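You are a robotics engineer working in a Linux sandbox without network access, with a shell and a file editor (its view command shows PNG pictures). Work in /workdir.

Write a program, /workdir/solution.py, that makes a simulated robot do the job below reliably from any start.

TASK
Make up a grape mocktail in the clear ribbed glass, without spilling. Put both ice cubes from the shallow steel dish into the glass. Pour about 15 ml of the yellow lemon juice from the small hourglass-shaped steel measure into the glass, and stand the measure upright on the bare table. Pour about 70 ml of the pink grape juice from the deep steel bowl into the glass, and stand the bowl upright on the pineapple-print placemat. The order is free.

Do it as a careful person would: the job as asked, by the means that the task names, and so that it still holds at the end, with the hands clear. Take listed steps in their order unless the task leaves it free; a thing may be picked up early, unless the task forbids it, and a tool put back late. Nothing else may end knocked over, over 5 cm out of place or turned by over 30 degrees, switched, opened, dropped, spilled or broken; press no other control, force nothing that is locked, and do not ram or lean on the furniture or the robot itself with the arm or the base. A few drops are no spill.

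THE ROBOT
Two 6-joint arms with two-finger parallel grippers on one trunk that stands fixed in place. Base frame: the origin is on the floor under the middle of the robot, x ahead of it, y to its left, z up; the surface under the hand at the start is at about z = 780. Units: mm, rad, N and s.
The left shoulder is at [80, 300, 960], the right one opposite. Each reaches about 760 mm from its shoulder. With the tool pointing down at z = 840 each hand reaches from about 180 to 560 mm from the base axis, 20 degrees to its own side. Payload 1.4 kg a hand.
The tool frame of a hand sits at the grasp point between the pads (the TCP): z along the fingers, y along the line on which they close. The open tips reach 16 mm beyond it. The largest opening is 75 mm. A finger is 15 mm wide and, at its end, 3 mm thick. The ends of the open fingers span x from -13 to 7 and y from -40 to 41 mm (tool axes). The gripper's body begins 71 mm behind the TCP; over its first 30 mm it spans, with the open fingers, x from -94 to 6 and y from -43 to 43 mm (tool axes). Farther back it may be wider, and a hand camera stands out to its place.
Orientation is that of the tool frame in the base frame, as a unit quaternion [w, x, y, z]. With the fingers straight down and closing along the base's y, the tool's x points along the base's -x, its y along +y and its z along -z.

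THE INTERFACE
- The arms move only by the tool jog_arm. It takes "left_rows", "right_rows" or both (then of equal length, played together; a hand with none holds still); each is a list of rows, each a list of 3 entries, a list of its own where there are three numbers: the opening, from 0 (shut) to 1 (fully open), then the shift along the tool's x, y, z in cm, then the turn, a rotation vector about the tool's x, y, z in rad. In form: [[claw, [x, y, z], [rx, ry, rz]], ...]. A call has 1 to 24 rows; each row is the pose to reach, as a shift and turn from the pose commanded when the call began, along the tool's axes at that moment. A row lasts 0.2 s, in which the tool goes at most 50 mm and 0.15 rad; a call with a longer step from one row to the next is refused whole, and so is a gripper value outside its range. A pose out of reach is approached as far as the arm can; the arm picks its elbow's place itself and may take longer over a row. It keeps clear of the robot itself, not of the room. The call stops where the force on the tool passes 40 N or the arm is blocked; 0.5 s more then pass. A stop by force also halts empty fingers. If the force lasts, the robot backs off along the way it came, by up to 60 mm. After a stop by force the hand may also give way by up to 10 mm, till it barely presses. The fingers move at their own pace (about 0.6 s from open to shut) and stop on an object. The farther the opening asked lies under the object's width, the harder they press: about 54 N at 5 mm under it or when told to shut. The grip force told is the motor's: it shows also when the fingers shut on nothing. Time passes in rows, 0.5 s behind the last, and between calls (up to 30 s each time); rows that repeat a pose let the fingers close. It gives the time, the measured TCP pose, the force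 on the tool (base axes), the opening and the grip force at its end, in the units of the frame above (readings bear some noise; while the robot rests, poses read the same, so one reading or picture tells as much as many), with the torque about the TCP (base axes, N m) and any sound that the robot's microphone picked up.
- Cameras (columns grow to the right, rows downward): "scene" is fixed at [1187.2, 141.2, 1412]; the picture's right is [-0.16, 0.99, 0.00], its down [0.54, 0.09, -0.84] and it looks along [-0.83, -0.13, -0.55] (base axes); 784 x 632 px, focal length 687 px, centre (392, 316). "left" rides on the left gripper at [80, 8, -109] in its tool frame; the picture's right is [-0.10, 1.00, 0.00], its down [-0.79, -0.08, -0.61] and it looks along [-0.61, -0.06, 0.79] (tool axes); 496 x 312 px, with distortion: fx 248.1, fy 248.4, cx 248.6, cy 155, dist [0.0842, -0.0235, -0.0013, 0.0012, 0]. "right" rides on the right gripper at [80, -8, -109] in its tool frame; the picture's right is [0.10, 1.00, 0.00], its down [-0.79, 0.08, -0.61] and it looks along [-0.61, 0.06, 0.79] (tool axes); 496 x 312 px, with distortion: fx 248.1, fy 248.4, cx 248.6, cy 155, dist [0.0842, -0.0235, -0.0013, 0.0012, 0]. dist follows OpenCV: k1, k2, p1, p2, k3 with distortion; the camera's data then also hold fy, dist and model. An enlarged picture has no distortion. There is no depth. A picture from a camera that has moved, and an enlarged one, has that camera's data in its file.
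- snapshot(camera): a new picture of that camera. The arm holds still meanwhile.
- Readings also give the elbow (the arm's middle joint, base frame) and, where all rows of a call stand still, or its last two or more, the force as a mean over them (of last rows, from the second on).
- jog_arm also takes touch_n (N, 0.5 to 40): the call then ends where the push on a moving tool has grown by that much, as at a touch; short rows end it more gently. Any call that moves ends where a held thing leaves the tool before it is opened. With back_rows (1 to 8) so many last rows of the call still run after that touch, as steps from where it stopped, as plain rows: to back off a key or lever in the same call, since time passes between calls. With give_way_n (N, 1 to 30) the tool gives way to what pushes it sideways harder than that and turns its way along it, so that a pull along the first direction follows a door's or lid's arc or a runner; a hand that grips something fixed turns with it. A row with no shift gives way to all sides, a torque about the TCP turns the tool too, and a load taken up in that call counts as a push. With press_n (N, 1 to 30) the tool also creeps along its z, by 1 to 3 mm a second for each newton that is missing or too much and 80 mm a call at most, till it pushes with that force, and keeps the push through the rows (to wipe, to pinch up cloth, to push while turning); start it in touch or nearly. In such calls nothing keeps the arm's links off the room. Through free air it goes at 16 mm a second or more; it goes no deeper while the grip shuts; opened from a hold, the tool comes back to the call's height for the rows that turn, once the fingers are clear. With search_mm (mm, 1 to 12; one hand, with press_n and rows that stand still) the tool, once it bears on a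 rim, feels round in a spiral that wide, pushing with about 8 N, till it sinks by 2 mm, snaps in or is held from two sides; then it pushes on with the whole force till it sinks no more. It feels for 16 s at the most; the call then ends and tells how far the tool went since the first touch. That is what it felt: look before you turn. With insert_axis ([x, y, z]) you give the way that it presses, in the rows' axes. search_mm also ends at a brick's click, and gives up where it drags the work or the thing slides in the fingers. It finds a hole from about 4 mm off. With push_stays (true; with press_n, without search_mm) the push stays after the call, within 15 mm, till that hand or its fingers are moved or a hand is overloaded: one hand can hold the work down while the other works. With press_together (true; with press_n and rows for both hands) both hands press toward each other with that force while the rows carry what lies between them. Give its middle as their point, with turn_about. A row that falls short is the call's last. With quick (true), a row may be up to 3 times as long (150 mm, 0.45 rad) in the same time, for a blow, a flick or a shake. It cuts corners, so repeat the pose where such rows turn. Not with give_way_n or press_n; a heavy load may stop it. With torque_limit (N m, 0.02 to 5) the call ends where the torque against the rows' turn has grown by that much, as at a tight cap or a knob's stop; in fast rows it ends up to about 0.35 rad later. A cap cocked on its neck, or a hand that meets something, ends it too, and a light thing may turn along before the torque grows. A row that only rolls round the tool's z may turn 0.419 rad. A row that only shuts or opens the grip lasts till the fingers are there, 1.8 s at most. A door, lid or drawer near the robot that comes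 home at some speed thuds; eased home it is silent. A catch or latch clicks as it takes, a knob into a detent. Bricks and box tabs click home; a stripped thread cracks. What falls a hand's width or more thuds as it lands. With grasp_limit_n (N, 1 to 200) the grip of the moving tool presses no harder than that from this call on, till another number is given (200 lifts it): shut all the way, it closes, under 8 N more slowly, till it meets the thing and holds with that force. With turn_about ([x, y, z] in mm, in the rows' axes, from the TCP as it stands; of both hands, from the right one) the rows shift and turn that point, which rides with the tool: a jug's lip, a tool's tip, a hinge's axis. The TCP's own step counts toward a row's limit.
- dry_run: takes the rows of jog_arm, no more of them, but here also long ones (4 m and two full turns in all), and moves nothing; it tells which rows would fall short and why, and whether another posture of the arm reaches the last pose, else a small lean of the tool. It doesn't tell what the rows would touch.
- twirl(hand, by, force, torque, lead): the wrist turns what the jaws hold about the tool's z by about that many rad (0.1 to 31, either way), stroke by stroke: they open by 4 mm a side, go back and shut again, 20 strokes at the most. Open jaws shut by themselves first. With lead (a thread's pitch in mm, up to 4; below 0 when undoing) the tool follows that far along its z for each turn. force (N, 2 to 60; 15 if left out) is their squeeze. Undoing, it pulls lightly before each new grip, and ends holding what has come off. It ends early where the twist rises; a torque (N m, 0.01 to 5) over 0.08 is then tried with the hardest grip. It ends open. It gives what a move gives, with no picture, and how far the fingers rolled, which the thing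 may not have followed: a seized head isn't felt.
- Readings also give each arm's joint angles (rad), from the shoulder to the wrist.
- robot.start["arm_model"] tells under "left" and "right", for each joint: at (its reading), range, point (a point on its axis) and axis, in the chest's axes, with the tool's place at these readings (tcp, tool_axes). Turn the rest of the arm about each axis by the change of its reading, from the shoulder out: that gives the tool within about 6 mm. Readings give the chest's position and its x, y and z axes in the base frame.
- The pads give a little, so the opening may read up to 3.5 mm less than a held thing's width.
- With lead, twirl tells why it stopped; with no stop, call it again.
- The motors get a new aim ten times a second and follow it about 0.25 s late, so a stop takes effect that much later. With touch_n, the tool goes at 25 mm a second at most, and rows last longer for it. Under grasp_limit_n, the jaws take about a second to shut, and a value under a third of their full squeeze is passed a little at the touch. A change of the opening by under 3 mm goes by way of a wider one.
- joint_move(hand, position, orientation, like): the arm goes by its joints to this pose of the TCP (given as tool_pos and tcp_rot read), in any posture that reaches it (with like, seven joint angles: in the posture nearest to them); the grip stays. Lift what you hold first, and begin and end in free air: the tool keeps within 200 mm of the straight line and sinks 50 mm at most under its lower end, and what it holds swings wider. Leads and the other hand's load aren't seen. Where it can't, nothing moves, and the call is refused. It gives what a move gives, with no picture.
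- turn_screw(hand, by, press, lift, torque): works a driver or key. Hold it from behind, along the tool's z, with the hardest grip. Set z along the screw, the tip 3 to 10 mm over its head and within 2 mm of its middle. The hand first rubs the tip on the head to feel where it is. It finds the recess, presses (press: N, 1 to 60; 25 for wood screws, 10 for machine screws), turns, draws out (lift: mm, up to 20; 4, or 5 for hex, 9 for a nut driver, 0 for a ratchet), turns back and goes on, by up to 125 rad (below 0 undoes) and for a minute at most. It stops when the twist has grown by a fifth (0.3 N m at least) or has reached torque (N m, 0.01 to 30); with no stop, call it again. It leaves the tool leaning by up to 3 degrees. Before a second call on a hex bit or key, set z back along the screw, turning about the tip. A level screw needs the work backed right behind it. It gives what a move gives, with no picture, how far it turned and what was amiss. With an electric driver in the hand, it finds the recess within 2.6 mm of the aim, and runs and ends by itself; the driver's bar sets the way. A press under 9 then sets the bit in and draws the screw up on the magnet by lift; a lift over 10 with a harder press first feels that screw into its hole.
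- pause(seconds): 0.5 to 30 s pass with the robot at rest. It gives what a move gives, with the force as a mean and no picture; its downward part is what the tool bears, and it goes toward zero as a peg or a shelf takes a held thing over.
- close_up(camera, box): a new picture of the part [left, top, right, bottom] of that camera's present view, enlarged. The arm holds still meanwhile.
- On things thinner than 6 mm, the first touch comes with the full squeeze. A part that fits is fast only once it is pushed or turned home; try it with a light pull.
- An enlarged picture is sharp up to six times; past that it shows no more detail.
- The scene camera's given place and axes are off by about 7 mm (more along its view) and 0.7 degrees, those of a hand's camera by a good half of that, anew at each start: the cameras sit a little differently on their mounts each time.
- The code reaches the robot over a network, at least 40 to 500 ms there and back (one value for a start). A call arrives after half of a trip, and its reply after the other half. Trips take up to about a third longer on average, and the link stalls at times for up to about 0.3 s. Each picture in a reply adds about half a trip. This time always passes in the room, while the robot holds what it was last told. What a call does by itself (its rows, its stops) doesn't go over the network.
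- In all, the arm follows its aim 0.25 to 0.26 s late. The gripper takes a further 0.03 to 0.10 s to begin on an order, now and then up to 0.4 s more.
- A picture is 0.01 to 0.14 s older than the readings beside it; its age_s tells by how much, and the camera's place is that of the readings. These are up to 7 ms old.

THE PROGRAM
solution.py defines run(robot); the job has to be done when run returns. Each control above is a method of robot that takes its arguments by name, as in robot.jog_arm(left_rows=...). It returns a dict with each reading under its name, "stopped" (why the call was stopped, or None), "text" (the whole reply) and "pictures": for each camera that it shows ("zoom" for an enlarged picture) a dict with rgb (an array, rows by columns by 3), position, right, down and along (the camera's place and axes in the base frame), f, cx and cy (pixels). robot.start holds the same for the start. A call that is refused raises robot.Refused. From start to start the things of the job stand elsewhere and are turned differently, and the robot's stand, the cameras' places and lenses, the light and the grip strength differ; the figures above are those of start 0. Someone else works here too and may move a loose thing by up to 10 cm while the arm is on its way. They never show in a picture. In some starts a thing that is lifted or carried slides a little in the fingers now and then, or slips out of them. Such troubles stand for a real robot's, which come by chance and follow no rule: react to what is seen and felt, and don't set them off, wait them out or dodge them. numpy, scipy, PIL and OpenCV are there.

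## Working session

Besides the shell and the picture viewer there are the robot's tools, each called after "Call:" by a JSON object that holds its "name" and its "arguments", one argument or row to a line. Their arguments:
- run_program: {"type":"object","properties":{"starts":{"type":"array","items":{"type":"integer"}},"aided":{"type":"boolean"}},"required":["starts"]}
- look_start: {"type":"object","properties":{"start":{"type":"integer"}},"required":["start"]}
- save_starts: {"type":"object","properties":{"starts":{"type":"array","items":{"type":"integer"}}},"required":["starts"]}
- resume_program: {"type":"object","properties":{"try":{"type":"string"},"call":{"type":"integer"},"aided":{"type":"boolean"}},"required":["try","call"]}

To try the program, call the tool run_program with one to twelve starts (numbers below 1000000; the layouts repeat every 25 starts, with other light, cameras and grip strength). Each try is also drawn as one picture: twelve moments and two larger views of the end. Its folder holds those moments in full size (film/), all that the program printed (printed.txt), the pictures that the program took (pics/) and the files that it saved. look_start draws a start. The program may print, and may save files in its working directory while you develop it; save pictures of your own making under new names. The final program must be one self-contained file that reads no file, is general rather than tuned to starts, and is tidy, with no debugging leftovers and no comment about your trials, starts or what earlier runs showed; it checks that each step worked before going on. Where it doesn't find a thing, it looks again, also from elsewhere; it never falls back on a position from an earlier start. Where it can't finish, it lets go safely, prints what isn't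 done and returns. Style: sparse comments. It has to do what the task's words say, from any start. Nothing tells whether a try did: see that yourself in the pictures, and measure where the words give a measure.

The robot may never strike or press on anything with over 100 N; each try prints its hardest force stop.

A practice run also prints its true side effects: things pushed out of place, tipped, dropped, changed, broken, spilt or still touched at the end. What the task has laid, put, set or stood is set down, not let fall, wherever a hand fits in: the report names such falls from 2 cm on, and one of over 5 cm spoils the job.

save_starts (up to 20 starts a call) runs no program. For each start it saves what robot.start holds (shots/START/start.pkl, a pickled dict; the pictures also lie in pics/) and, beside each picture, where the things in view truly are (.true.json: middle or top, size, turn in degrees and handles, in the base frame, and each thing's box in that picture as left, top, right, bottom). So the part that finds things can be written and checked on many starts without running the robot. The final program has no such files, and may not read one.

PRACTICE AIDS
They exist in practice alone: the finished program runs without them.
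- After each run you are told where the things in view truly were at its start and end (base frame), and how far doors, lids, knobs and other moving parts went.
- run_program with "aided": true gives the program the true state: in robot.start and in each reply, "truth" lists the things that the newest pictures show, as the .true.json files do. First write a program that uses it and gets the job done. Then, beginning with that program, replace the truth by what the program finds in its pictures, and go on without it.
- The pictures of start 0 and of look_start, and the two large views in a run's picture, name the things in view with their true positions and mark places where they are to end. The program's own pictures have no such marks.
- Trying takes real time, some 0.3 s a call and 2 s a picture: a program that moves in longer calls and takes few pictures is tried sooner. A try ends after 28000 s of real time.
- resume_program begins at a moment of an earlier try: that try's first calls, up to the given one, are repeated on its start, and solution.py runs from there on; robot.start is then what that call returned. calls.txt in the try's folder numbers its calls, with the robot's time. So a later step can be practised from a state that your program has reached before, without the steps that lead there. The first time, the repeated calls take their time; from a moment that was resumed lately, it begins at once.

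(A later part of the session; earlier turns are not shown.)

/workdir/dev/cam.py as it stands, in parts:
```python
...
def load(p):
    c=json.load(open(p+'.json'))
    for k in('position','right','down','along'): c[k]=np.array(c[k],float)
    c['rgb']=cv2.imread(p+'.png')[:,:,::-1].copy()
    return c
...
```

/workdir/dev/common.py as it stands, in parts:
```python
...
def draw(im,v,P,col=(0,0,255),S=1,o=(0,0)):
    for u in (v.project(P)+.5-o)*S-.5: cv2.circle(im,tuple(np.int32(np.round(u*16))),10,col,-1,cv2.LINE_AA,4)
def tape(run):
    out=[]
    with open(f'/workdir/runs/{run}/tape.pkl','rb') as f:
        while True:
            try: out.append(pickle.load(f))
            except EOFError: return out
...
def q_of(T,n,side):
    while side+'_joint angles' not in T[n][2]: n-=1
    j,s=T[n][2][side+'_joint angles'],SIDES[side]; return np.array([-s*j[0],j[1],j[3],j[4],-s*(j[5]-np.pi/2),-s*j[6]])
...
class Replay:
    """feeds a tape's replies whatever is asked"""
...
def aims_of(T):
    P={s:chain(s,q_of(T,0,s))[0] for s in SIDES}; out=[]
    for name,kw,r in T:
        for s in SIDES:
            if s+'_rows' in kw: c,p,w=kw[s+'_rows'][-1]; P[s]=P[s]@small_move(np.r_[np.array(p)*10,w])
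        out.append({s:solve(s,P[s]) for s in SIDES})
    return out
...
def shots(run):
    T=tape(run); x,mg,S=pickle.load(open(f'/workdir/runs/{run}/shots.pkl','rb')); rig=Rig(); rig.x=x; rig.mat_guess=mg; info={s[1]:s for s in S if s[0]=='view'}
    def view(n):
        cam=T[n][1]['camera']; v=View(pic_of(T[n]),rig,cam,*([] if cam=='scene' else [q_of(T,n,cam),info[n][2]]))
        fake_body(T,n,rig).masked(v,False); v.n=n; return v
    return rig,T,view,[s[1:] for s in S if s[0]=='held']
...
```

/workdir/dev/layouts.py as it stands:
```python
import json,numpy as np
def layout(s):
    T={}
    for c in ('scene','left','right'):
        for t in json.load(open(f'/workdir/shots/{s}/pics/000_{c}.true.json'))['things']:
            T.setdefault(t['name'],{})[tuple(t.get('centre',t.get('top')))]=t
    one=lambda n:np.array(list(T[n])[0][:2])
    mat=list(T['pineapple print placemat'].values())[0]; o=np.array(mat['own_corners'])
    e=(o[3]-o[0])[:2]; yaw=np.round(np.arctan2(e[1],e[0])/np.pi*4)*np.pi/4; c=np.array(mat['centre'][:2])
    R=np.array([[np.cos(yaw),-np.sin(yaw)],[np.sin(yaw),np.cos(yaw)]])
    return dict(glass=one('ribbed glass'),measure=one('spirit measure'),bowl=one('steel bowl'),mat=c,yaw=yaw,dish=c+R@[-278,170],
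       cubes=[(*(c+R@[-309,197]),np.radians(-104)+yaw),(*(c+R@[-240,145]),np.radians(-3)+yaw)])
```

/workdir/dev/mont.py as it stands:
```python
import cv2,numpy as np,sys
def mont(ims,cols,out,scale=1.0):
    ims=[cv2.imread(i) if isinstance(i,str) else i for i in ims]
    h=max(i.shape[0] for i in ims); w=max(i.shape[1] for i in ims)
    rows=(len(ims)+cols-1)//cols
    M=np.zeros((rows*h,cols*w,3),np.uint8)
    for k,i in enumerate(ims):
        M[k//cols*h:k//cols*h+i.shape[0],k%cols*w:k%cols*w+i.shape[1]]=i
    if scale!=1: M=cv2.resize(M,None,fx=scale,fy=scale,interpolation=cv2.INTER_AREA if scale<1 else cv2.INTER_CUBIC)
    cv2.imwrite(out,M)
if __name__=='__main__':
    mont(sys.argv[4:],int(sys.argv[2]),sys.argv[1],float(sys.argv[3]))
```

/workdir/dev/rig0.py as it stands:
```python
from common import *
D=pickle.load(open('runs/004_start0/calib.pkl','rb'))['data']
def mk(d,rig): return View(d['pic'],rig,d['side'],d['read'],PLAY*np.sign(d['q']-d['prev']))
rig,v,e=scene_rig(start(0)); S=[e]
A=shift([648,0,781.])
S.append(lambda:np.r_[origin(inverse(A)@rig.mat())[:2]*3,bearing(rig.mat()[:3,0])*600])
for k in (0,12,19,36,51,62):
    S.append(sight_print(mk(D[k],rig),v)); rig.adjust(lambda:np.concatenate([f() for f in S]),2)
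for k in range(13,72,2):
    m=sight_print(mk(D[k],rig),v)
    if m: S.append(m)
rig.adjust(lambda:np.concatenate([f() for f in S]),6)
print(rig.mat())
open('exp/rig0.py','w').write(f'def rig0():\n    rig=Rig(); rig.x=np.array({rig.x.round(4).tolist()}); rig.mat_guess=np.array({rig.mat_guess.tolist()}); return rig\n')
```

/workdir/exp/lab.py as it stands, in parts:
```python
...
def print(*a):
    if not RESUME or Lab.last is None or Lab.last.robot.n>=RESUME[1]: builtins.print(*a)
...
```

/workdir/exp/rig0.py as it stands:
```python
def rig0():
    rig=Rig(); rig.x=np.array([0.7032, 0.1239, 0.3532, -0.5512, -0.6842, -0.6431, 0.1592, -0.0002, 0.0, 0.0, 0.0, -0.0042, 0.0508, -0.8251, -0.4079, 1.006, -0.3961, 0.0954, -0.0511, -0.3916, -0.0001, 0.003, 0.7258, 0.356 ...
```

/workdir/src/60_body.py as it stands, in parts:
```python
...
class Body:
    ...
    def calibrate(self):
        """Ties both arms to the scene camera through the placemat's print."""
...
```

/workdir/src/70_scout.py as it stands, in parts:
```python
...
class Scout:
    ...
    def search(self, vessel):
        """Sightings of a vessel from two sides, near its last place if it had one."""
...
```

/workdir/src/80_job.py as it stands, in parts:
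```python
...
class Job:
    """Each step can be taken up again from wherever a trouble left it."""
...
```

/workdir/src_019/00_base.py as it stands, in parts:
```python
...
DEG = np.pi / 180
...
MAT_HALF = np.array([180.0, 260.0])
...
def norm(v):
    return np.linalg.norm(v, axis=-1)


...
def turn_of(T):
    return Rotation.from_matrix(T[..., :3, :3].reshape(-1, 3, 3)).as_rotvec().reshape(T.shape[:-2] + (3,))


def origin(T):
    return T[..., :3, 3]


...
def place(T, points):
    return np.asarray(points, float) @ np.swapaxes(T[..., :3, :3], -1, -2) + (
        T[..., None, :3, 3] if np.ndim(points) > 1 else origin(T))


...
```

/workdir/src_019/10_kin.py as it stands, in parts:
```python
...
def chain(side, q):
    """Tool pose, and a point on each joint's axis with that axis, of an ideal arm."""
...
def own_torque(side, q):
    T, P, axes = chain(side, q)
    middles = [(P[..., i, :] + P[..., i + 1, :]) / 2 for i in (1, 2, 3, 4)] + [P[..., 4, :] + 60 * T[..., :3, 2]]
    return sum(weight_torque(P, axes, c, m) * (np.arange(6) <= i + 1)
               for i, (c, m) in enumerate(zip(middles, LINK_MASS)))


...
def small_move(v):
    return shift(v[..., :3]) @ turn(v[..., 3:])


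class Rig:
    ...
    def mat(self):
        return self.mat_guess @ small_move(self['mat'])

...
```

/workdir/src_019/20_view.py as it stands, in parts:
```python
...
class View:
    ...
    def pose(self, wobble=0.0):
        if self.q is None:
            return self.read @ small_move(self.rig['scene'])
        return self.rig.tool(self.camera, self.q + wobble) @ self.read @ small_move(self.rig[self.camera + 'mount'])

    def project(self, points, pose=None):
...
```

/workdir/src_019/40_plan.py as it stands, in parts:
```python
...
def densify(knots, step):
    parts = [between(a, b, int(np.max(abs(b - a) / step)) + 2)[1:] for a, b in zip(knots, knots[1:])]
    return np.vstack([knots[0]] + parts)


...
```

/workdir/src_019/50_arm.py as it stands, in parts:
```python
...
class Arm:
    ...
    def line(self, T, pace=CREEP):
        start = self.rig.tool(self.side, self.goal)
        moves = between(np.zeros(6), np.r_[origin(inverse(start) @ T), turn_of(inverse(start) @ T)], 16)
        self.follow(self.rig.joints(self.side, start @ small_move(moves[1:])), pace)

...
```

View /workdir/view/a.png

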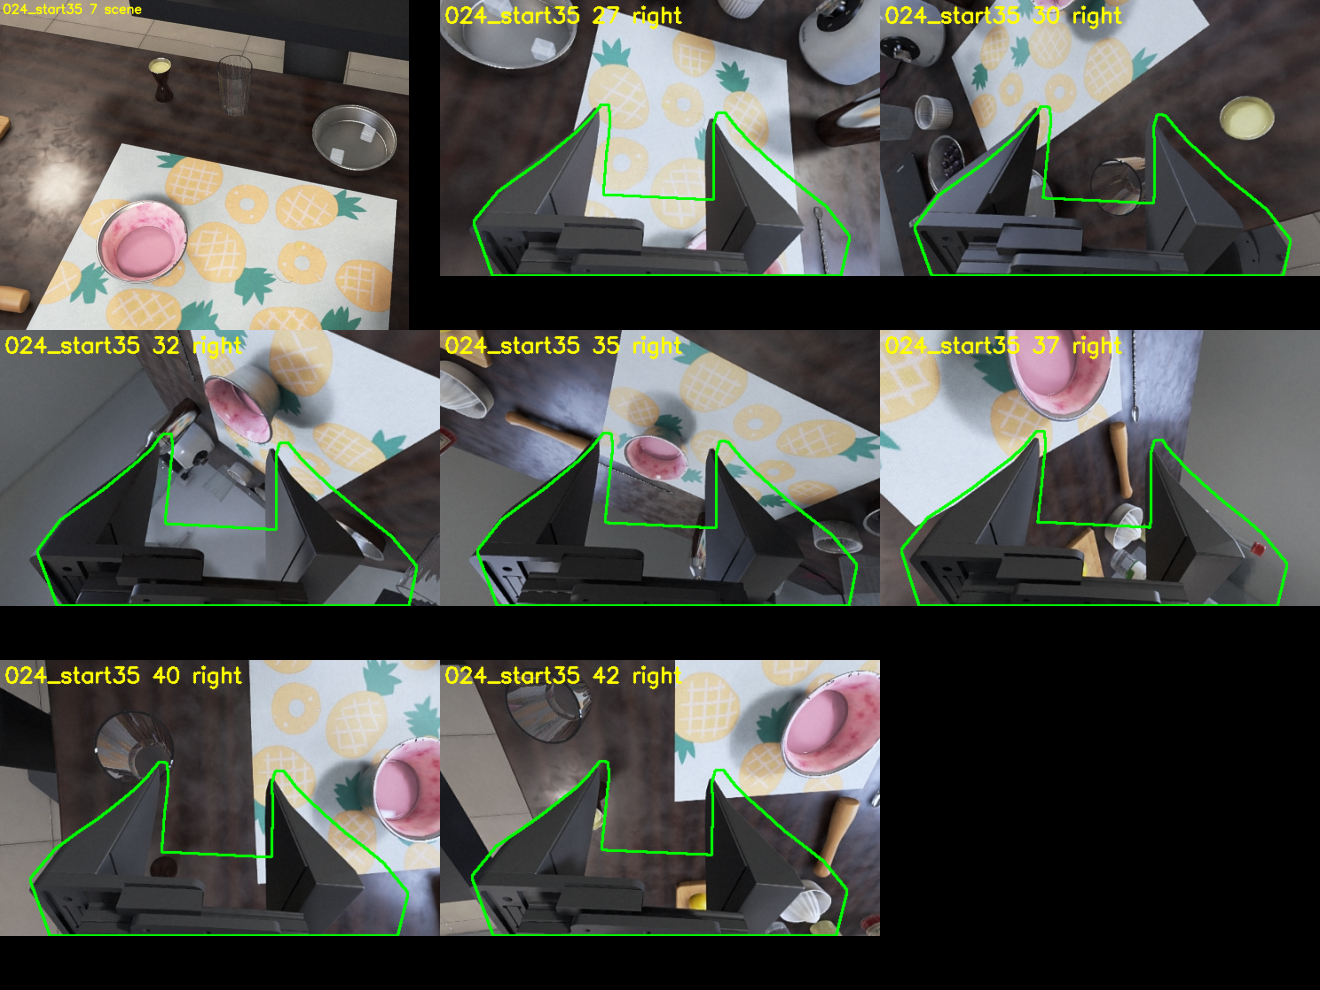

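```bash
cd /workdir; export OMP_NUM_THREADS=1; cat > dev/t35.py <<'E'
from common import *
import common
_sg=common.sighting; D=[]
def sg(view,spots,pixels,w): D.append((view,spots,pixels,w,R.n,j.body.arms[view.camera].aim.copy(),j.body.arms[view.camera].q.copy(),view.rig.x.copy())); return _sg(view,spots,pixels,w)
common.sighting=sg
R=Replay(sys.argv[1]); j=Job(R); j.body.calibrate(); rig=j.rig
side=sys.argv[2]; DD=[d for d in D if d[0].camera==side]; rig.x[:]=DD[0][-1]
for view,spots,pixels,w,n,aim,q,_ in DD:
    f=least_squares(lambda e:(view.project(spots(),view.pose(e))-pixels).ravel(),np.zeros(6)); T=R.T
    m=n
    while side+'_tool_pos' not in T[m][2]: m-=1
    print(n,'q',q,'err deg',f.x/DEG,'rms %.2f'%np.sqrt((f.fun**2).mean()),'aim-q',(aim-q)/DEG,'\n    read',origin(view.read),turn_of(view.read)/DEG,'tool',np.array(T[m][2][side+'_tool_pos'])-origin(chain(side,q)[0]),T[m][2][side+'_joint angles'][2],own_torque(side,q))
if __name__=='__main__':
    def miss(x):
        rig.x[rig.part[side+'zero']]=x[:6]; rig.x[rig.part[side+'mount']]=x[6:12]; rig.x[rig.part[side+'foot']]=x[12:18]
        return np.concatenate([(d[0].project(d[1]())-d[2]).ravel()*d[3] for d in DD]+[x*.1])
    f=least_squares(miss,np.zeros(18)); print(f.x,np.sqrt((f.fun**2).mean()))
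E
python dev/t35.py 024_start35 right
```

```text
27 q [ 0.16  1.08  0.59  0.96 -0.95  1.68] err deg [ -0.03  13.52 -20.61  16.69   0.96   4.39] rms 0.39 aim-q [ 0.2   1.33 -1.24  1.45 -0.61  0.58] 
    read [  81.57   -7.33 -109.59] [-30.26 -28.15  81.37] tool [-0.35  0.64  0.09] 0.0 [ 0.   11.49  4.99  0.52  0.25 -0.  ]
30 q [ 0.66 -0.3   2.28  0.37  0.43 -1.94] err deg [-4.59  3.78 -1.58  1.52 -3.53  1.12] rms 0.11 aim-q [ 0.34 -0.34  0.35 -0.54  0.37 -0.07] 
    read [  81.14   -8.63 -110.3 ] [-30.52 -27.75  81.18] tool [0.22 0.32 0.44] 0.0 [ 0.    3.12  5.28  0.83 -0.1  -0.  ]
32 q [-0.24  0.59  1.32  0.5  -0.73 -1.66] err deg [ 0.14  6.1  -6.9   6.   -0.16  5.05] rms 0.13 aim-q [ 0.03  0.73 -0.84  0.32 -0.26  0.76] 
    read [  79.56   -9.38 -110.35] [-30.42 -27.64  81.07] tool [ 0.19 -0.03  0.08] 0.0 [0.   9.37 5.24 0.74 0.18 0.  ]
35 q [ 0.33  0.58  0.81  1.41  0.23 -0.08] err deg [-0.09  5.2  -6.09  5.58  0.5   4.54] rms 0.15 aim-q [ 0.33 -0.12 -0.06  0.11  0.3   0.42] 
    read [  79.54   -8.14 -110.95] [-30.57 -27.73  81.18] tool [-0.33  0.45  0.26] 0.0 [ 0.    8.58  4.53  0.4  -0.07  0.  ]
37 q [0.12 0.45 1.6  0.2  0.08 1.79] err deg [  0.67   7.97 -12.36  11.12   1.44   4.96] rms 0.08 aim-q [ 0.18  0.26  1.   -0.92 -0.22  0.43] 
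    read [  79.74   -6.1  -110.17] [-30.65 -27.74  81.12] tool [-0.12 -0.65  0.65] 0.0 [ 0.    8.55  5.31  0.93 -0.02 -0.  ]
40 q [ 0.02  0.19  1.91  0.75 -0.64  1.67] err deg [ 0.3   6.98 -8.61  7.47  0.76  4.83] rms 0.13 aim-q [ 0.34  0.44 -0.65 -0.05 -0.36  0.41] 
    read [  80.88   -7.2  -110.59] [-30.64 -27.79  81.11] tool [ 0.15 -0.36 -0.21] 0.0 [0.   6.06 4.67 0.33 0.2  0.  ]
42 q [ 0.22  0.41  1.21  1.31 -0.12  1.83] err deg [ -0.47   8.91 -12.34   9.22   0.35   4.15] rms 0.17 aim-q [ 0.23  0.38 -0.52  0.3   0.23  0.33] 
    read [  80.55   -7.33 -111.94] [-30.6  -27.75  81.17] tool [-0.01 -0.19  0.49] 0.0 [ 0.    7.64  4.68  0.25  0.04 -0.  ]
[  2.95  20.12  -6.21  -0.11  -1.14  -7.75  12.01   1.34   1.49  -0.01 -43.6   66.8    2.56 -10.36  10.17 -11.89 -11.24   0.02] 2.925226583326696
```

```bash
cd /workdir; export OMP_NUM_THREADS=1; cat > dev/t36.py <<'E'
from common import *
import common
_sg=common.sighting; D=[]
def sg(view,spots,pixels,w): D.append((view,spots,pixels,w,R.n,j.body.arms[view.camera].aim.copy(),j.body.arms[view.camera].q.copy(),view.rig.x.copy())); return _sg(view,spots,pixels,w)
common.sighting=sg
R=Replay(sys.argv[1]); j=Job(R); j.body.calibrate(); rig=j.rig
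side=sys.argv[2]; DD=[d for d in D if d[0].camera==side]; rig.x[:]=DD[0][-1]; out=[]
for view,spots,pixels,w,n,aim,q,_ in DD:
    P=view.pose(); f=least_squares(lambda e:(view.project(spots(),P@small_move(e))-pixels).ravel(),np.zeros(6)); Q=P@small_move(f.x)
    print(n,'cam',f.x[:3].round(),(f.x[3:]/DEG).round(1),'world',origin(Q-P).round(),(P[:3,:3]@f.x[3:]/DEG).round(1),'at',origin(P).round())
    out.append((view.q,P,Q,view.read))
pickle.dump((rig,out),open('/tmp/c35.pkl','wb'))
print({k:v for k,v in R.T[27][2]['pictures']['right'].items() if k!='rgb'})
print([(n,[t['centre'] for t in R.T[n][2].get('truth') or [] if 'placemat' in t['name']]) for n in (7,24,27,30,42,44,66,68)])
E
python dev/t36.py 024_start35 right
```

```text
27 cam [18. 12. 38.] [ -0.9 -13.2   6.3] world [ 35.   4. -26.] [-1.9 14.3 -2.5] at [ 539. -102. 1124.]
30 cam [ 14. -23.  14.] [-2.5  1.5  4.7] world [ 19. -16. -18.] [ 0.9  4.6 -3. ] at [ 355. -229. 1153.]
32 cam [ 23. -23.   8.] [-0.8 -2.1  9. ] world [  3.   0. -33.] [ 4.5  7.7 -2.6] at [ 590. -488. 1022.]
35 cam [9. 0. 7.] [ 4.6 -2.1  2.9] world [ 2. 10. -6.] [-0.3  3.7 -4.5] at [ 367. -227. 1129.]
37 cam [ 15. -25.  21.] [-2.  -7.4 -0.9] world [34.  6. -8.] [ 1.9  6.5 -3.7] at [ 538. -124. 1067.]
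40 cam [36. -2. 14.] [-0.9 -8.8  3.3] world [39.  2. -3.] [ 0.1  8.7 -3.7] at [ 381. -162. 1110.]
42 cam [31. -7. 13.] [-1.5 -7.6  0.8] world [33.  1. -9.] [-1.   6.1 -4.6] at [ 438.  -86. 1147.]
{'position': array([ 543.9, -100.1, 1119.7]), 'right': array([0.87, 0.14, 0.48]), 'down': array([ 0.29, -0.92, -0.25]), 'along': array([ 0.41,  0.36, -0.84]), 'f': 248.1, 'cx': 248.6, 'cy': 155.0, 'fy': 248.4, 'dist': array([ 0.08, -0.02, -0.  ,  0.  ,  0.  ]), 'model': 'radial', 'age_s': 0.047}
[(7, [[698.0, -50.0, 781.0]]), (24, [[698.0, -50.0, 781.0]]), (27, [[698.0, -50.0, 781.0]]), (30, [[698.0, -50.0, 781.0]]), (42, [[698.0, -50.0, 781.0]]), (44, [[698.0, -50.0, 781.0]]), (66, [[698.0, -50.0, 781.0]]), (68, [[698.0, -50.0, 781.0]])]
```

```bash
cd /workdir; export OMP_NUM_THREADS=1; cat >> dev/t36.py <<'E'
x0=rig.x.copy()
for leave in [None]+list(range(len(DD))):
    def miss(x,all=False):
        rig.x[rig.part[side+'zero']]=x[:6]; rig.x[rig.part[side+'mount']]=x[6:12]; rig.x[rig.part[side+'foot']]=x[12:18]
        if all: return [np.sqrt(((d[0].project(d[1]())-d[2])**2).mean()) for d in DD]
        return np.concatenate([(d[0].project(d[1]())-d[2]).ravel()*d[3] for i,d in enumerate(DD) if i!=leave]+[x])
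    f=least_squares(miss,np.zeros(18)); print(leave,np.round(miss(f.x,True),1),f.x.round(1))
E
python dev/t36.py 024_start35 right | tail -8
```

```text
None [2.7 2.9 2.7 2.6 1.7 2.7 1.4] [  3.   20.7  -6.9   0.1  -1.1   2.6  -1.8  -0.9   0.4   0.9   2.7   6.5   2.7 -10.1   9.   -9.7 -12.4   0.1]
0 [18.6  0.2  0.1  0.3  0.1  0.2  0.3] [ 0.5  1.4 -1.5  2.3  0.2  2.3  1.6 -0.4 -0.8 -0.9 -0.9 -0.6  5.2 -0.7 -2.  -1.1 -0.   0.1]
1 [ 1.8 12.8  1.3  2.1  0.9  1.8  1. ] [  1.9  22.2 -15.8   1.3  -0.1   2.2  -0.   -0.9   0.2  -1.6  -1.1   2.9  -0.9  -4.8  11.8  -6.4  -6.3   0.1]
2 [1.9 2.8 8.7 2.2 1.3 1.8 1.4] [  2.4  27.8  -7.8  -0.4  -1.3   2.7  -0.4  -3.3   0.6  -3.7   1.9   5.3   2.1  -8.9  13.6  -4.8 -19.7   0.1]
3 [2.1 2.7 1.8 6.8 1.4 2.  2. ] [  2.7  21.4  -8.9   0.7  -1.4   3.    0.4  -0.4   0.1   2.5  -0.    2.6   2.4  -9.6   5.7 -21.8 -16.4  -0.6]
4 [2.5 2.8 2.8 2.2 7.5 2.9 1.6] [  3.2  20.6  -6.5   0.3  -1.    2.7  -2.8   0.6  -0.6   1.8   3.6   6.3   3.9  -9.6   6.4  -6.2 -14.    0.2]
5 [2.1 1.7 2.  2.1 2.1 7.4 1.9] [  4.3  14.1  -6.4   0.7  -0.9   3.4  -3.2   3.3   0.3   6.7   4.9   7.    3.6 -12.7   3.  -16.9  -7.6   0.2]
6 [2.6 2.7 2.4 3.  2.1 2.3 3.3] [  3.3  21.5  -5.4  -0.5  -1.4   2.8  -1.4   0.4   0.5   3.4   2.4   6.3   3.2 -11.3  10.3 -10.8 -12.6   0.1]
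```

```bash
cd /workdir; export OMP_NUM_THREADS=1; cat >> dev/t36.py <<'E'
    if leave==0: xg=f.x.copy()
miss(xg); view,spots,pixels,w,n,aim,q,_=DD[0]
f=least_squares(lambda e:(view.project(spots(),view.pose(e))-pixels).ravel(),np.zeros(6)); print('view0 joint err',f.x/DEG,np.sqrt((f.fun**2).mean()))
P=view.pose(); f=least_squares(lambda e:(view.project(spots(),P@small_move(e))-pixels).ravel(),np.zeros(6)); Q=P@small_move(f.x); print(f.x[:3],f.x[3:]/DEG,'world',origin(Q-P),P[:3,:3]@f.x[3:]/DEG)
A=aims_of(R.T)
for n in range(24,31):
    nm,kw,r=R.T[n]; print(n,nm,[(k,len(v)) for k,v in kw.items()],r.get('clock'),r.get('right_wrist_force'),r.get('right_torque'),q_of(R.T,n,'right'),(A[n]['right']-q_of(R.T,n,'right'))/DEG)
print(R.T[26][2]['text'][:200]); print(np.array([r[1]+r[2] for r in R.T[26][1]['right_rows']])[-5:])
E
python dev/t36.py 024_start35 right | tail -18
```

```text
25 jog_arm [('left_rows', 17)] 58.9 [1.2, 0.1, -0.1] [0.04, 0.04, 0.07] [-0.6  -0.01  1.7   0.99  0.01  0.  ] [-0.14  0.11 -0.63 -0.11  0.1   0.2 ]
26 jog_arm [('right_rows', 16)] 63.0 [-11.6, -1.6, -1.9] [-0.03, -0.12, -0.03] [ 0.16  1.08  0.59  0.96 -0.95  1.68] [ 0.2   1.33 -1.24  1.45 -0.61  0.58]
27 snapshot [('camera', 5)] None None None [ 0.16  1.08  0.59  0.96 -0.95  1.68] [ 0.2   1.33 -1.24  1.45 -0.61  0.58]
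28 jog_arm [('right_rows', 19)] 69.0 [6.1, 2.2, 2.1] [0.01, 0.12, -0.03] [ 0.41  0.41  1.42  0.68 -0.27 -0.1 ] [ 0.24 -0.84  0.17 -0.37  0.18 -0.26]
29 jog_arm [('right_rows', 19)] 73.5 [2.2, 1.4, 3.6] [0.01, 0.14, 0.01] [ 0.66 -0.3   2.28  0.37  0.43 -1.94] [ 0.34 -0.34  0.35 -0.54  0.37 -0.07]
30 snapshot [('camera', 5)] None None None [ 0.66 -0.3   2.28  0.37  0.43 -1.94] [ 0.34 -0.34  0.35 -0.54  0.37 -0.07]
clock: 63.0
left_tool_pos: [333.3, 489.0, 1015.9]
left_tcp_rot: [0.21, -0.288, 0.932, 0.065]
left_wrist_force: [2.9, 1.3, 1.4]
left_torque: [0.04, -0.04, 0.07]
left_opening: 75.0
left_grasp_force: 0.0
[[-1.69 42.1   1.74 -0.69  0.77  0.66]
 [-0.12 45.11  1.26 -0.68  0.88  0.7 ]
 [ 1.67 47.86  0.75 -0.67  1.    0.74]
 [ 3.64 50.35  0.23 -0.64  1.12  0.76]
 [ 4.68 51.51 -0.03 -0.62  1.18  0.78]]
```

```bash
cd /workdir; export OMP_NUM_THREADS=1; python dev/t36.py 024_start35 right | grep -A1 "view0"; python - <<'E'
import sys; sys.path.insert(0,'/workdir/dev')
from common import *
import os
rows=[]
for run in sorted(os.listdir('/workdir/runs')):
    if run[:3] not in ('019','020','024'): continue
    T=tape(run); A=aims_of(T)
    for n in range(1,48):
        if T[n][0]=='snapshot' and T[n][1]['camera']!='scene':
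            s=T[n][1]['camera']; q=q_of(T,n,s); rows.append((abs(A[n][s]-q).max()/DEG,run,n,q,(A[n][s]-q)/DEG,T[n-1][2][s+'_wrist_force']))
rows.sort(key=lambda r:-r[0]); print(len(rows))
for r in rows[:8]: print(*r[1:])
E
```

```text
view0 joint err [ 0.12 -3.08 10.88 -3.25  0.18  0.22] 0.12706702757795954
[-11.12   5.27  20.73] [-0.39 -4.49  1.32] world [ -3.61   0.52 -23.83] [-0.89  4.61 -0.1 ]
488
024_start31 34 [ 0.33  0.73  0.85  0.96 -0.11 -1.1 ] [-0.3   0.92 -2.53  1.31 -0.55 -0.38] [-11.3, -3.6, -7.0]
024_start40 12 [-0.67  0.85  0.64  1.34 -0.61 -1.31] [-0.21  1.61 -2.26  1.54 -0.38 -0.44] [-5.7, 5.2, -2.1]
024_start31 20 [-0.01  0.81  0.58  1.38 -0.25  1.87] [ 0.4   1.54 -2.14  1.58 -0.38  0.31] [-2.9, -1.0, -0.5]
020_start24 37 [-0.16  0.75  0.76  1.39 -0.39  1.68] [-0.18  0.59 -1.71  1.1  -0.42 -0.17] [9.6, -2.0, 2.7]
020_start28 17 [-0.21  0.72  1.02  1.12  0.37 -1.73] [ 0.29  1.57 -1.61  0.94  0.51 -0.23] [-1.4, 0.3, 0.9]
020_start24 29 [ 0.66  0.85  0.78  1.38  0.75 -1.32] [-0.02 -0.02  1.6  -1.14  0.62 -0.62] [-8.9, -8.3, -3.6]
020_start19 15 [-0.77  0.91  0.66  1.4  -0.54  1.04] [-0.25  1.35 -1.58  0.61 -0.57  0.2 ] [0.7, -0.9, 1.9]
019_start9 36 [ 0.36  0.85  0.56  1.4   0.28 -1.07] [ 0.12  1.48 -1.57  0.97  0.53  0.32] [1.2, 0.6, 0.7]
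```

```bash
cd /workdir; export OMP_NUM_THREADS=1; cat >> dev/t36.py <<'E'
im=cv2.resize(bgr(view.rgb),None,fx=2,fy=2); c=np.c_[np.array([[1,1],[1,-1],[-1,-1],[-1,1],[1,1]])*MAT_HALF,np.zeros(5)]
draw(im,view,place(rig.mat(),densify(c,10)),(0,0,255),2); draw(im,view,spots(),(255,0,0),2)
for u,v in zip(pixels,view.project(spots())): cv2.line(im,tuple(np.int32(u*2)),tuple(np.int32(v*2)),(0,160,0),1)
cv2.imwrite('/workdir/view/a.png',im)
E
python dev/t36.py 024_start35 right >/dev/null
```

```text
(no output)
```

View /workdir/view/a.png

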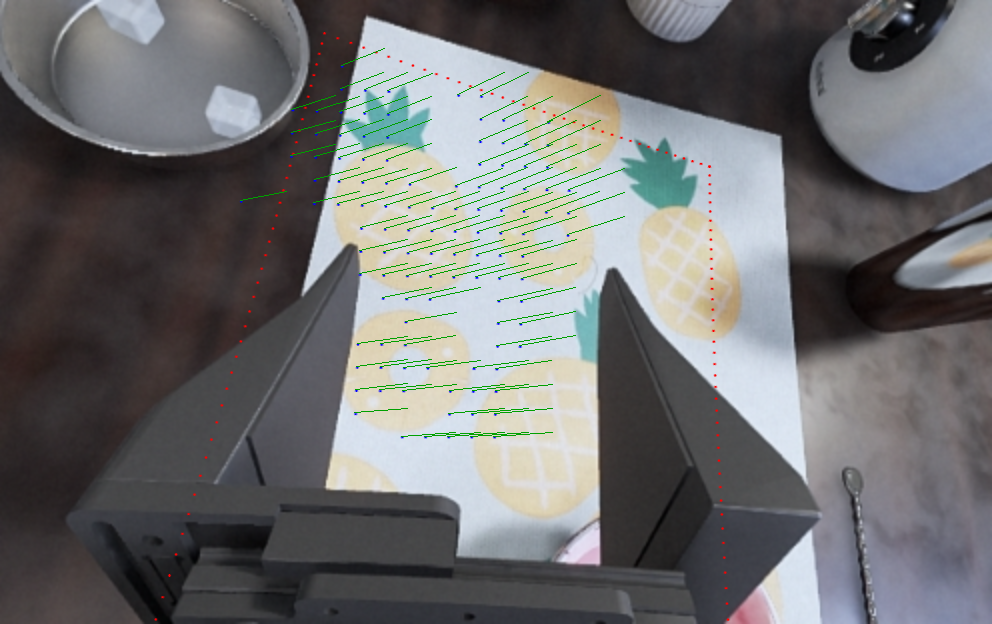

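```bash
cd /workdir; export OMP_NUM_THREADS=1; cat > dev/t37.py <<'E'
from common import *
import os,re
tot=0; low=0; el=[]
for run in sorted(os.listdir('/workdir/runs')):
    if run[:3] not in sys.argv[1:] or run=='024_start35': continue
    S={s[1]:s[2] for s in pickle.load(open(f'/workdir/runs/{run}/shots.pkl','rb'))[2] if s[0]=='view'}; srch=False
    L=open(f'/workdir/runs/{run}/log.txt').read().splitlines()
    for i,l in enumerate(L):
        if ' search ' in l and '!!' not in l: srch=True
        if ' locate ' in l or '!!' in l: srch=False
        m=re.search(r'fit (.*) (left|right) (\d+) \[(.*)\] (\S+) shown (\S+)',l)
        if m and not srch:
            q=S[int(m[3])]; off=np.array(m[4].split(),float); el.append((q[2],norm(off),float(m[5])))
            if (float(m[5])<.47 or norm(off)>6) and ' locate ' in ''.join(L[i+1:i+3]): print(run,m[1],m[2],m[3],off,m[5],m[6],q)
el=np.array(el)
for a,b in ((0,.6),(.6,.7),(.7,.8),(.8,1),(1,3)): e=el[(el[:,0]>a)&(el[:,0]<=b)]; print(a,b,len(e),np.percentile(e[:,1],[50,90]) if len(e) else '')
E
python dev/t37.py 019 020 024
```

```text
0 0.6 4 [2.09 3.82]
0.6 0.7 16 [1.34 2.57]
0.7 0.8 8 [1.93 3.71]
0.8 1 45 [1.53 2.97]
1 3 569 [1.26 2.83]
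```

```bash
cd /workdir && ls && wc -l src/*.py && ls runs | tail -20 && cat build.sh && cat exp/faults.py
```

```text
build.sh
dev
exp
pics
runs
shots
solution.py
src
src_017
src_019
start0
view
  108 src/00_base.py
  115 src/05_things.py
  127 src/10_kin.py
  243 src/20_view.py
  156 src/30_find.py
  210 src/40_plan.py
  113 src/50_arm.py
  184 src/60_body.py
  118 src/70_scout.py
  336 src/80_job.py
 1710 total
020_start24
020_start25
020_start26
020_start27
020_start28
021_start25
022_start25
023_start25
024_start29
024_start30
024_start31
024_start32
024_start33
024_start34
024_start35
024_start36
024_start37
024_start38
024_start39
024_start40
#!/bin/bash
# usage: build.sh exp/eN.py [try call]
cd /workdir; cat src/*.py $1 exp/tape.py > solution.py
if [ -n "$2" ]; then echo "RESUME=('$2',$3)" >> solution.py; else echo "RESUME=()" >> solution.py; fi


# ---- development only: injected faults ----
_TAB={29: [428.0, 83.0, 635.0, 159.0], 30: [358.0, 170.0, 736.0, 15.0], 31: [315.0, 188.0, 684.0, 158.0], 32: [409.0, -108.0, 654.0, -70.0], 33: [396.0, -190.0, 650.0, 79.0], 34: [388.0, -141.0, 647.0, 38.0], 35: [374.0, -122.0, 728.0, -177.0], 36: [401.0, -112.0, 765.0, 78.0], 37: [400.0, -41.0, 684.0, -154.0], 38: [514.0, 117.0, 631.0, -123.0], 39: [366.0, -195.0, 694.0, -16.0], 40: [410.0, 61.0, 622.0, -80.0]}
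_F={29:('drop',1,.3),30:('drop',1,.55),31:('drop',2,.75),32:('drop',1,1.),33:('drop',2,0.),34:('off','drop_cube','glass'),35:('off','pour','glass'),
    36:('off','pour','glass'),37:('off','take',None),38:('off','take',None),39:('stop',),40:('off','take_cube','dish')}
_S={}
def _setup(o,s,r):
    t={x['name']:x.get('centre') for x in r.start['truth']}; key=np.r_[t['ribbed glass'][:2],t['steel bowl'][:2]]
    k=min(_TAB,key=lambda k:norm(np.array(_TAB[k])-key)); _S.clear(); _S.update(f=_F[k],n=0,done=set(),rng=np.random.default_rng(k)); print('fault',k,_F[k])
_spy(Job,'__init__',_setup)
def _before(name):
    def f(s,*a):
        F=_S['f']
        if F[0]=='off' and F[1]==name:
            key=getattr(a[0],'name','') if a else ''
            if key in _S['done']: return
            _S['done'].add(key); v=getattr(s,F[2]) if F[2] else a[0]
            for _ in range(99):
                d=heading(_S['rng'].uniform(0,7))*_S['rng'].uniform(25,90)
                if all(norm((v.at+d-w.at)[:2])>v.radius+w.radius+25 for w in s.vessels if w is not v and w.at is not None): break
            v.at=v.at+d; _log('FAULT off',v.name,d)
            if name=='take_cube':
                for c in a[0]: c[:3,3]+=d
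        if F[0]=='drop' and name=='drop_cube':
            _S['n']+=1
            if _S['n']==F[1]:
                arm=s.arm; s.employ(arm); s.body.rise(arm); q=way_up(s.body.room(arm),s.joints(shift(55*UP)@s.drop_poses(arm)[0]))[-1]; p=s.body.way(arm,q)
                arm.follow(p[:int(len(p)*F[2])+1],CARRY); arm.grip(31); arm.grip(0); _log('FAULT drop',origin(arm.tool()),_true('cube'))
        if F[0]=='stop' and name=='take_cube' and not _S['done']:
            _S['done'].add(1); _S['stop']=1
    return f
for _n in ('take_cube','drop_cube','take','pour'): _spy(Job,_n,None,_before(_n))
def _press(arm,op,**k):
    if _S.pop('stop',0):
        _log('FAULT press'); arm.line(shift(-75*UP)@arm.tool(),(25,.1,1))
_spy(Arm,'grip',None,_press)
_spy(Arm,'regain',lambda o,s,l:_log('regained',s.q,s.aim))
```

```bash
cd /workdir && cat src/60_body.py
```

```text
# The robot as a whole

BALL = unit(np.array([p for p in zip(*combinations(*[[-1.0, 0.0, 1.0]] * 3)) if any(p)]))
FOLDED = np.array([[-.5, 1.9, 1.2, 0, 0], [-.6, 2.3, .9, 0, 0], [0, 1.7, 1, 0, 0]])


class Body:
    """Both arms and the three cameras. The arm that is at work stays where it is while the other one looks."""

    def __init__(self, robot, vessels):
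        self.robot, self.vessels, self.rig = robot, vessels, Rig()
        self.arms = {side: Arm(robot, self.rig, side) for side in SIDES}
        self.lenses = {camera: View(robot.start['pictures'][camera], self.rig, camera, *self.posture(camera))
                       for camera in ('scene', *SIDES)}
        self.at_work, self.overview = None, []

    def posture(self, camera):
        return (self.arms[camera].q, self.arms[camera].actual()) if camera in SIDES else ()

    def other(self, arm):
        return next(a for a in self.arms.values() if a is not arm)

    def room(self, arm, without=None, **details):
        other = self.other(arm)
        balls, radii = arm_balls(self.rig, other.side, other.q)
        cargo = place(other.tool(), other.cargo[::3])
        return Room(self.rig, arm.side, [v for v in self.vessels if v is not without],
                    (np.vstack([balls, cargo]), np.r_[radii, np.full(len(cargo), 20.0)]),
                    **dict({'opening': max(arm.claw, arm.opening), 'load': arm.cargo}, **details))

    def way(self, arm, q, grip=None):
        """A route to a posture, over the top of everything on the table if that can be done."""
        for floor in (HIGH_ENOUGH - 15, TABLE):
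            room = self.room(arm, floor=floor)
            path = route(room, arm.goal, q) if grip is None else upright_route(room, arm.goal, q, grip)
            if path is not None:
                return path
        return None

    def go(self, arm, q):
        self.rise(arm)
        path = self.way(arm, q)
        if path is not None:
            arm.follow(path)
        return path is not None

    def rise(self, arm):
        path = way_up(self.room(arm), arm.goal)
        if len(path) > 1:
            arm.follow(path, CARRY)

    def sight_gaps(self, arm, q, spots, load=()):
        """By how much an arm in each posture clears the scene camera's line of sight to each spot."""
        sight = between(np.array(spots), origin(self.lenses['scene'].pose()), 40).swapaxes(0, 1)
        balls, radii = arm_balls(self.rig, arm.side, q)
        load = place(self.rig.tool(arm.side, q), np.reshape(load, (-1, 3)))
        return ball_gap(sight[:, None], np.zeros(40), np.hstack([balls, load]), np.r_[radii, [18] * load.shape[1]])

    def park(self, arm):
        """Folds an arm up where it hides the least from the scene camera."""
        yaw, shape = combinations(np.linspace(-.2, 1.2, 8), np.arange(len(FOLDED)))
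        q = np.c_[yaw * SIDES[arm.side], FOLDED[shape]]
        if abs(q - arm.goal).max(1).min() < .01:
            return
        spots = [v.at for v in self.vessels if v.at is not None] + [origin(self.rig.mat())]
        hiding = (70 - self.sight_gaps(arm, q, spots)).clip(0, 100).sum(0)
        cost = hiding + 20 * abs(yaw - .6) + 5 * (120 - self.room(arm, floor=0).gap(q)).clip(0)
        if not any(self.go(arm, choice) for choice in q[np.argsort(cost)[:4]]):
            raise Trouble(f'the {arm.side} arm finds no clear way')

    def masked(self, view, with_cargo):
        """Marks in a view where the robot and its load are in the way."""
        bodies = []
        for arm in self.arms.values():
            centres, radii = arm_balls(self.rig, arm.side, arm.q)
            balls = centres[:, None] + radii[:, None, None] * BALL
            bodies += [*balls[:12]] if arm.side == view.camera else [*balls[:-5], np.vstack(balls[-5:-2])]
            *fingers, gripper = (place(arm.tool(), part) for part in hand_parts(arm.opening))
            bodies += [finger[i:i + 10] for finger in fingers for i in range(0, len(finger) - 5, 5)]
            bodies += [np.vstack([gripper] + [finger[-5:] for finger in fingers])]
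            bodies += [(place(arm.tool(), arm.cargo) + origin(view.pose())) / 2] * with_cargo
        return view.cover(bodies)

    def lens(self, camera, with_cargo=True):
        """What a camera would see now, without a new picture."""
        if camera in SIDES:
            self.lenses[camera].q = self.arms[camera].actual()
        return self.masked(self.lenses[camera], with_cargo)

    def shoot(self, camera, points=None, with_cargo=True):
        if points is None:
            picture = self.robot.snapshot(camera=camera)['pictures'][camera]
        else:
            picture = self.robot.close_up(camera=camera, box=self.lens(camera).frame(points))['pictures']['zoom']
        return self.masked(View(picture, self.rig, camera, *self.posture(camera)), with_cargo)

    def looks(self, points, margin, moves=2, lowest=20 * DEG, held=False):
        """Batches of close-ups of the points: by the cameras as they stand, then by a free hand from elsewhere."""
        def take(cameras):
            views = []
            for camera in cameras:
                lens = self.lens(camera, not held)
                ray = origin(lens.pose()) - middle
                if (lens.sees(points).mean() > .4 and unit(ray)[2] > np.sin(lowest)
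                        and (camera == 'scene' or norm(ray) < 600)):
                    views.append(self.shoot(camera, (points[:, None] + margin * BALL).reshape(-1, 3), not held))
                    tried.append(unit(ray))
            return views

        middle, tried = points.mean(0), []
        free = sorted((a for a in self.arms.values() if a is not self.at_work),
                      key=lambda a: norm(root(a.side) - middle))
        yield take(['scene'] + [a.side for a in self.arms.values() if a not in free])
        yield take([a.side for a in free])
        for _ in range(moves):
            arm = next((a for a in free if self.look_from_elsewhere(a, points, tried, lowest, held)), None)
            if arm is None:
                return
            tried.append(unit(origin(self.lens(arm.side).pose()) - middle))
            yield take([arm.side])

    def look_from_elsewhere(self, arm, points, tried, lowest, held):
        """Moves a free hand to where its camera sees the points, from another direction than those tried."""
        if self.at_work is None:
            self.park(self.other(arm))
        arm.claw = 75
        middle, lens, room = points.mean(0), self.lens(arm.side), self.room(arm, floor=HIGH_ENOUGH)
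        q, cameras = viewpoints(room, lens, middle[None], np.clip(lowest + 12 * DEG, 15 * DEG, 68 * DEG))
        lens.cover(place(arm.tool(), part) for part in hand_parts(75))
        some = points[::len(points) // 12 + 1]
        sight = some[:, None] + np.geomspace(.15, 1, 16)[:, None] * (origin(cameras)[:, None] - some)[:, :, None]
        other = self.other(arm)
        clear = ball_gap(sight, np.zeros(16), *arm_balls(self.rig, other.side, other.q) if held else room.other) > 3
        seen = (clear & lens.shows(lens.project(some, cameras), 8)).mean(1)
        worth = 4 * seen - .4 * travel(q, arm.goal)
        for direction in tried:
            worth += 3 * np.minimum(norm(unit(origin(cameras) - middle) - direction), .5 if lowest > 0 else 1)
        return any(self.go(arm, q[i]) for i in ranking(seen - .4, -worth)[:3])

    def calibrate(self):
        """Ties both arms to the scene camera through the placemat's print."""
        rig = self.rig
        for arm in self.arms.values():
            arm.line(shift(90 * UP) @ arm.tool(), FREE)
        for _ in range(2):
            mat = find_mat(self.shoot('scene'))
            rig.mat_guess = shift([650, 0, MAT_TOP]) if mat is None else mat
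            for arm in self.arms.values():
                self.park(arm)
        if mat is None:
            raise Trouble('the placemat is not to be seen')
        corners = np.c_[np.array([[1, 1], [1, -1], [-1, 1], [-1, -1]]) * (MAT_HALF + 25), np.zeros(4)]
        scene = self.shoot('scene', place(rig.mat(), corners))
        for reach in (20, 8, 5):
            sights = [sight_mat_edges(scene, reach)]
            rig.adjust(sights[0])
        for arm in self.arms.values():
            self.calibrate_arm(arm, scene, sights)
            self.park(arm)

    def calibrate_arm(self, arm, scene, sights, wanted=7):
        rig, lens = self.rig, self.lens(arm.side)
        spots = place(rig.mat(), level_grid(0, MAT_HALF - 15, 32).reshape(-1, 3))
        spots = spots[scene.shows(scene.project(spots))]
        q, cameras = viewpoints(self.room(arm, floor=HIGH_ENOUGH), lens, spots, 32 * DEG, 10000)
        offsets = spots - origin(cameras)[:, None]
        filled = (lens.shows(lens.project(spots, cameras), 12) * -offsets[..., 2] / norm(offsets) ** 3).sum(1)
        tried, found = [], 0
        while len(q) and found < wanted and len(tried) < wanted + 5:
            rich = filled >= min(np.percentile(filled, 35 if found else 70), 2e-4 if found else 3e-4)
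            novelty = np.min([norm((q - earlier) * [1, 1, .7, 1.3, 1.6, .7]) for earlier in tried or [q.mean(0)]], 0)
            tried.append(q[np.argmax(9 * rich + novelty - .3 * abs(q - arm.goal).max(1))])
            if not self.go(arm, tried[-1]):
                continue
            self.overview.append(self.shoot(arm.side))
            sight = sight_print(self.overview[-1], scene)
            if sight is not None:
                sights.append(sight)
                rig.adjust(lambda: np.concatenate([misses() for misses in sights]))
                found += 1
        if found < 3:
            raise Trouble(f'the {arm.side} camera does not recognise the placemat')
```

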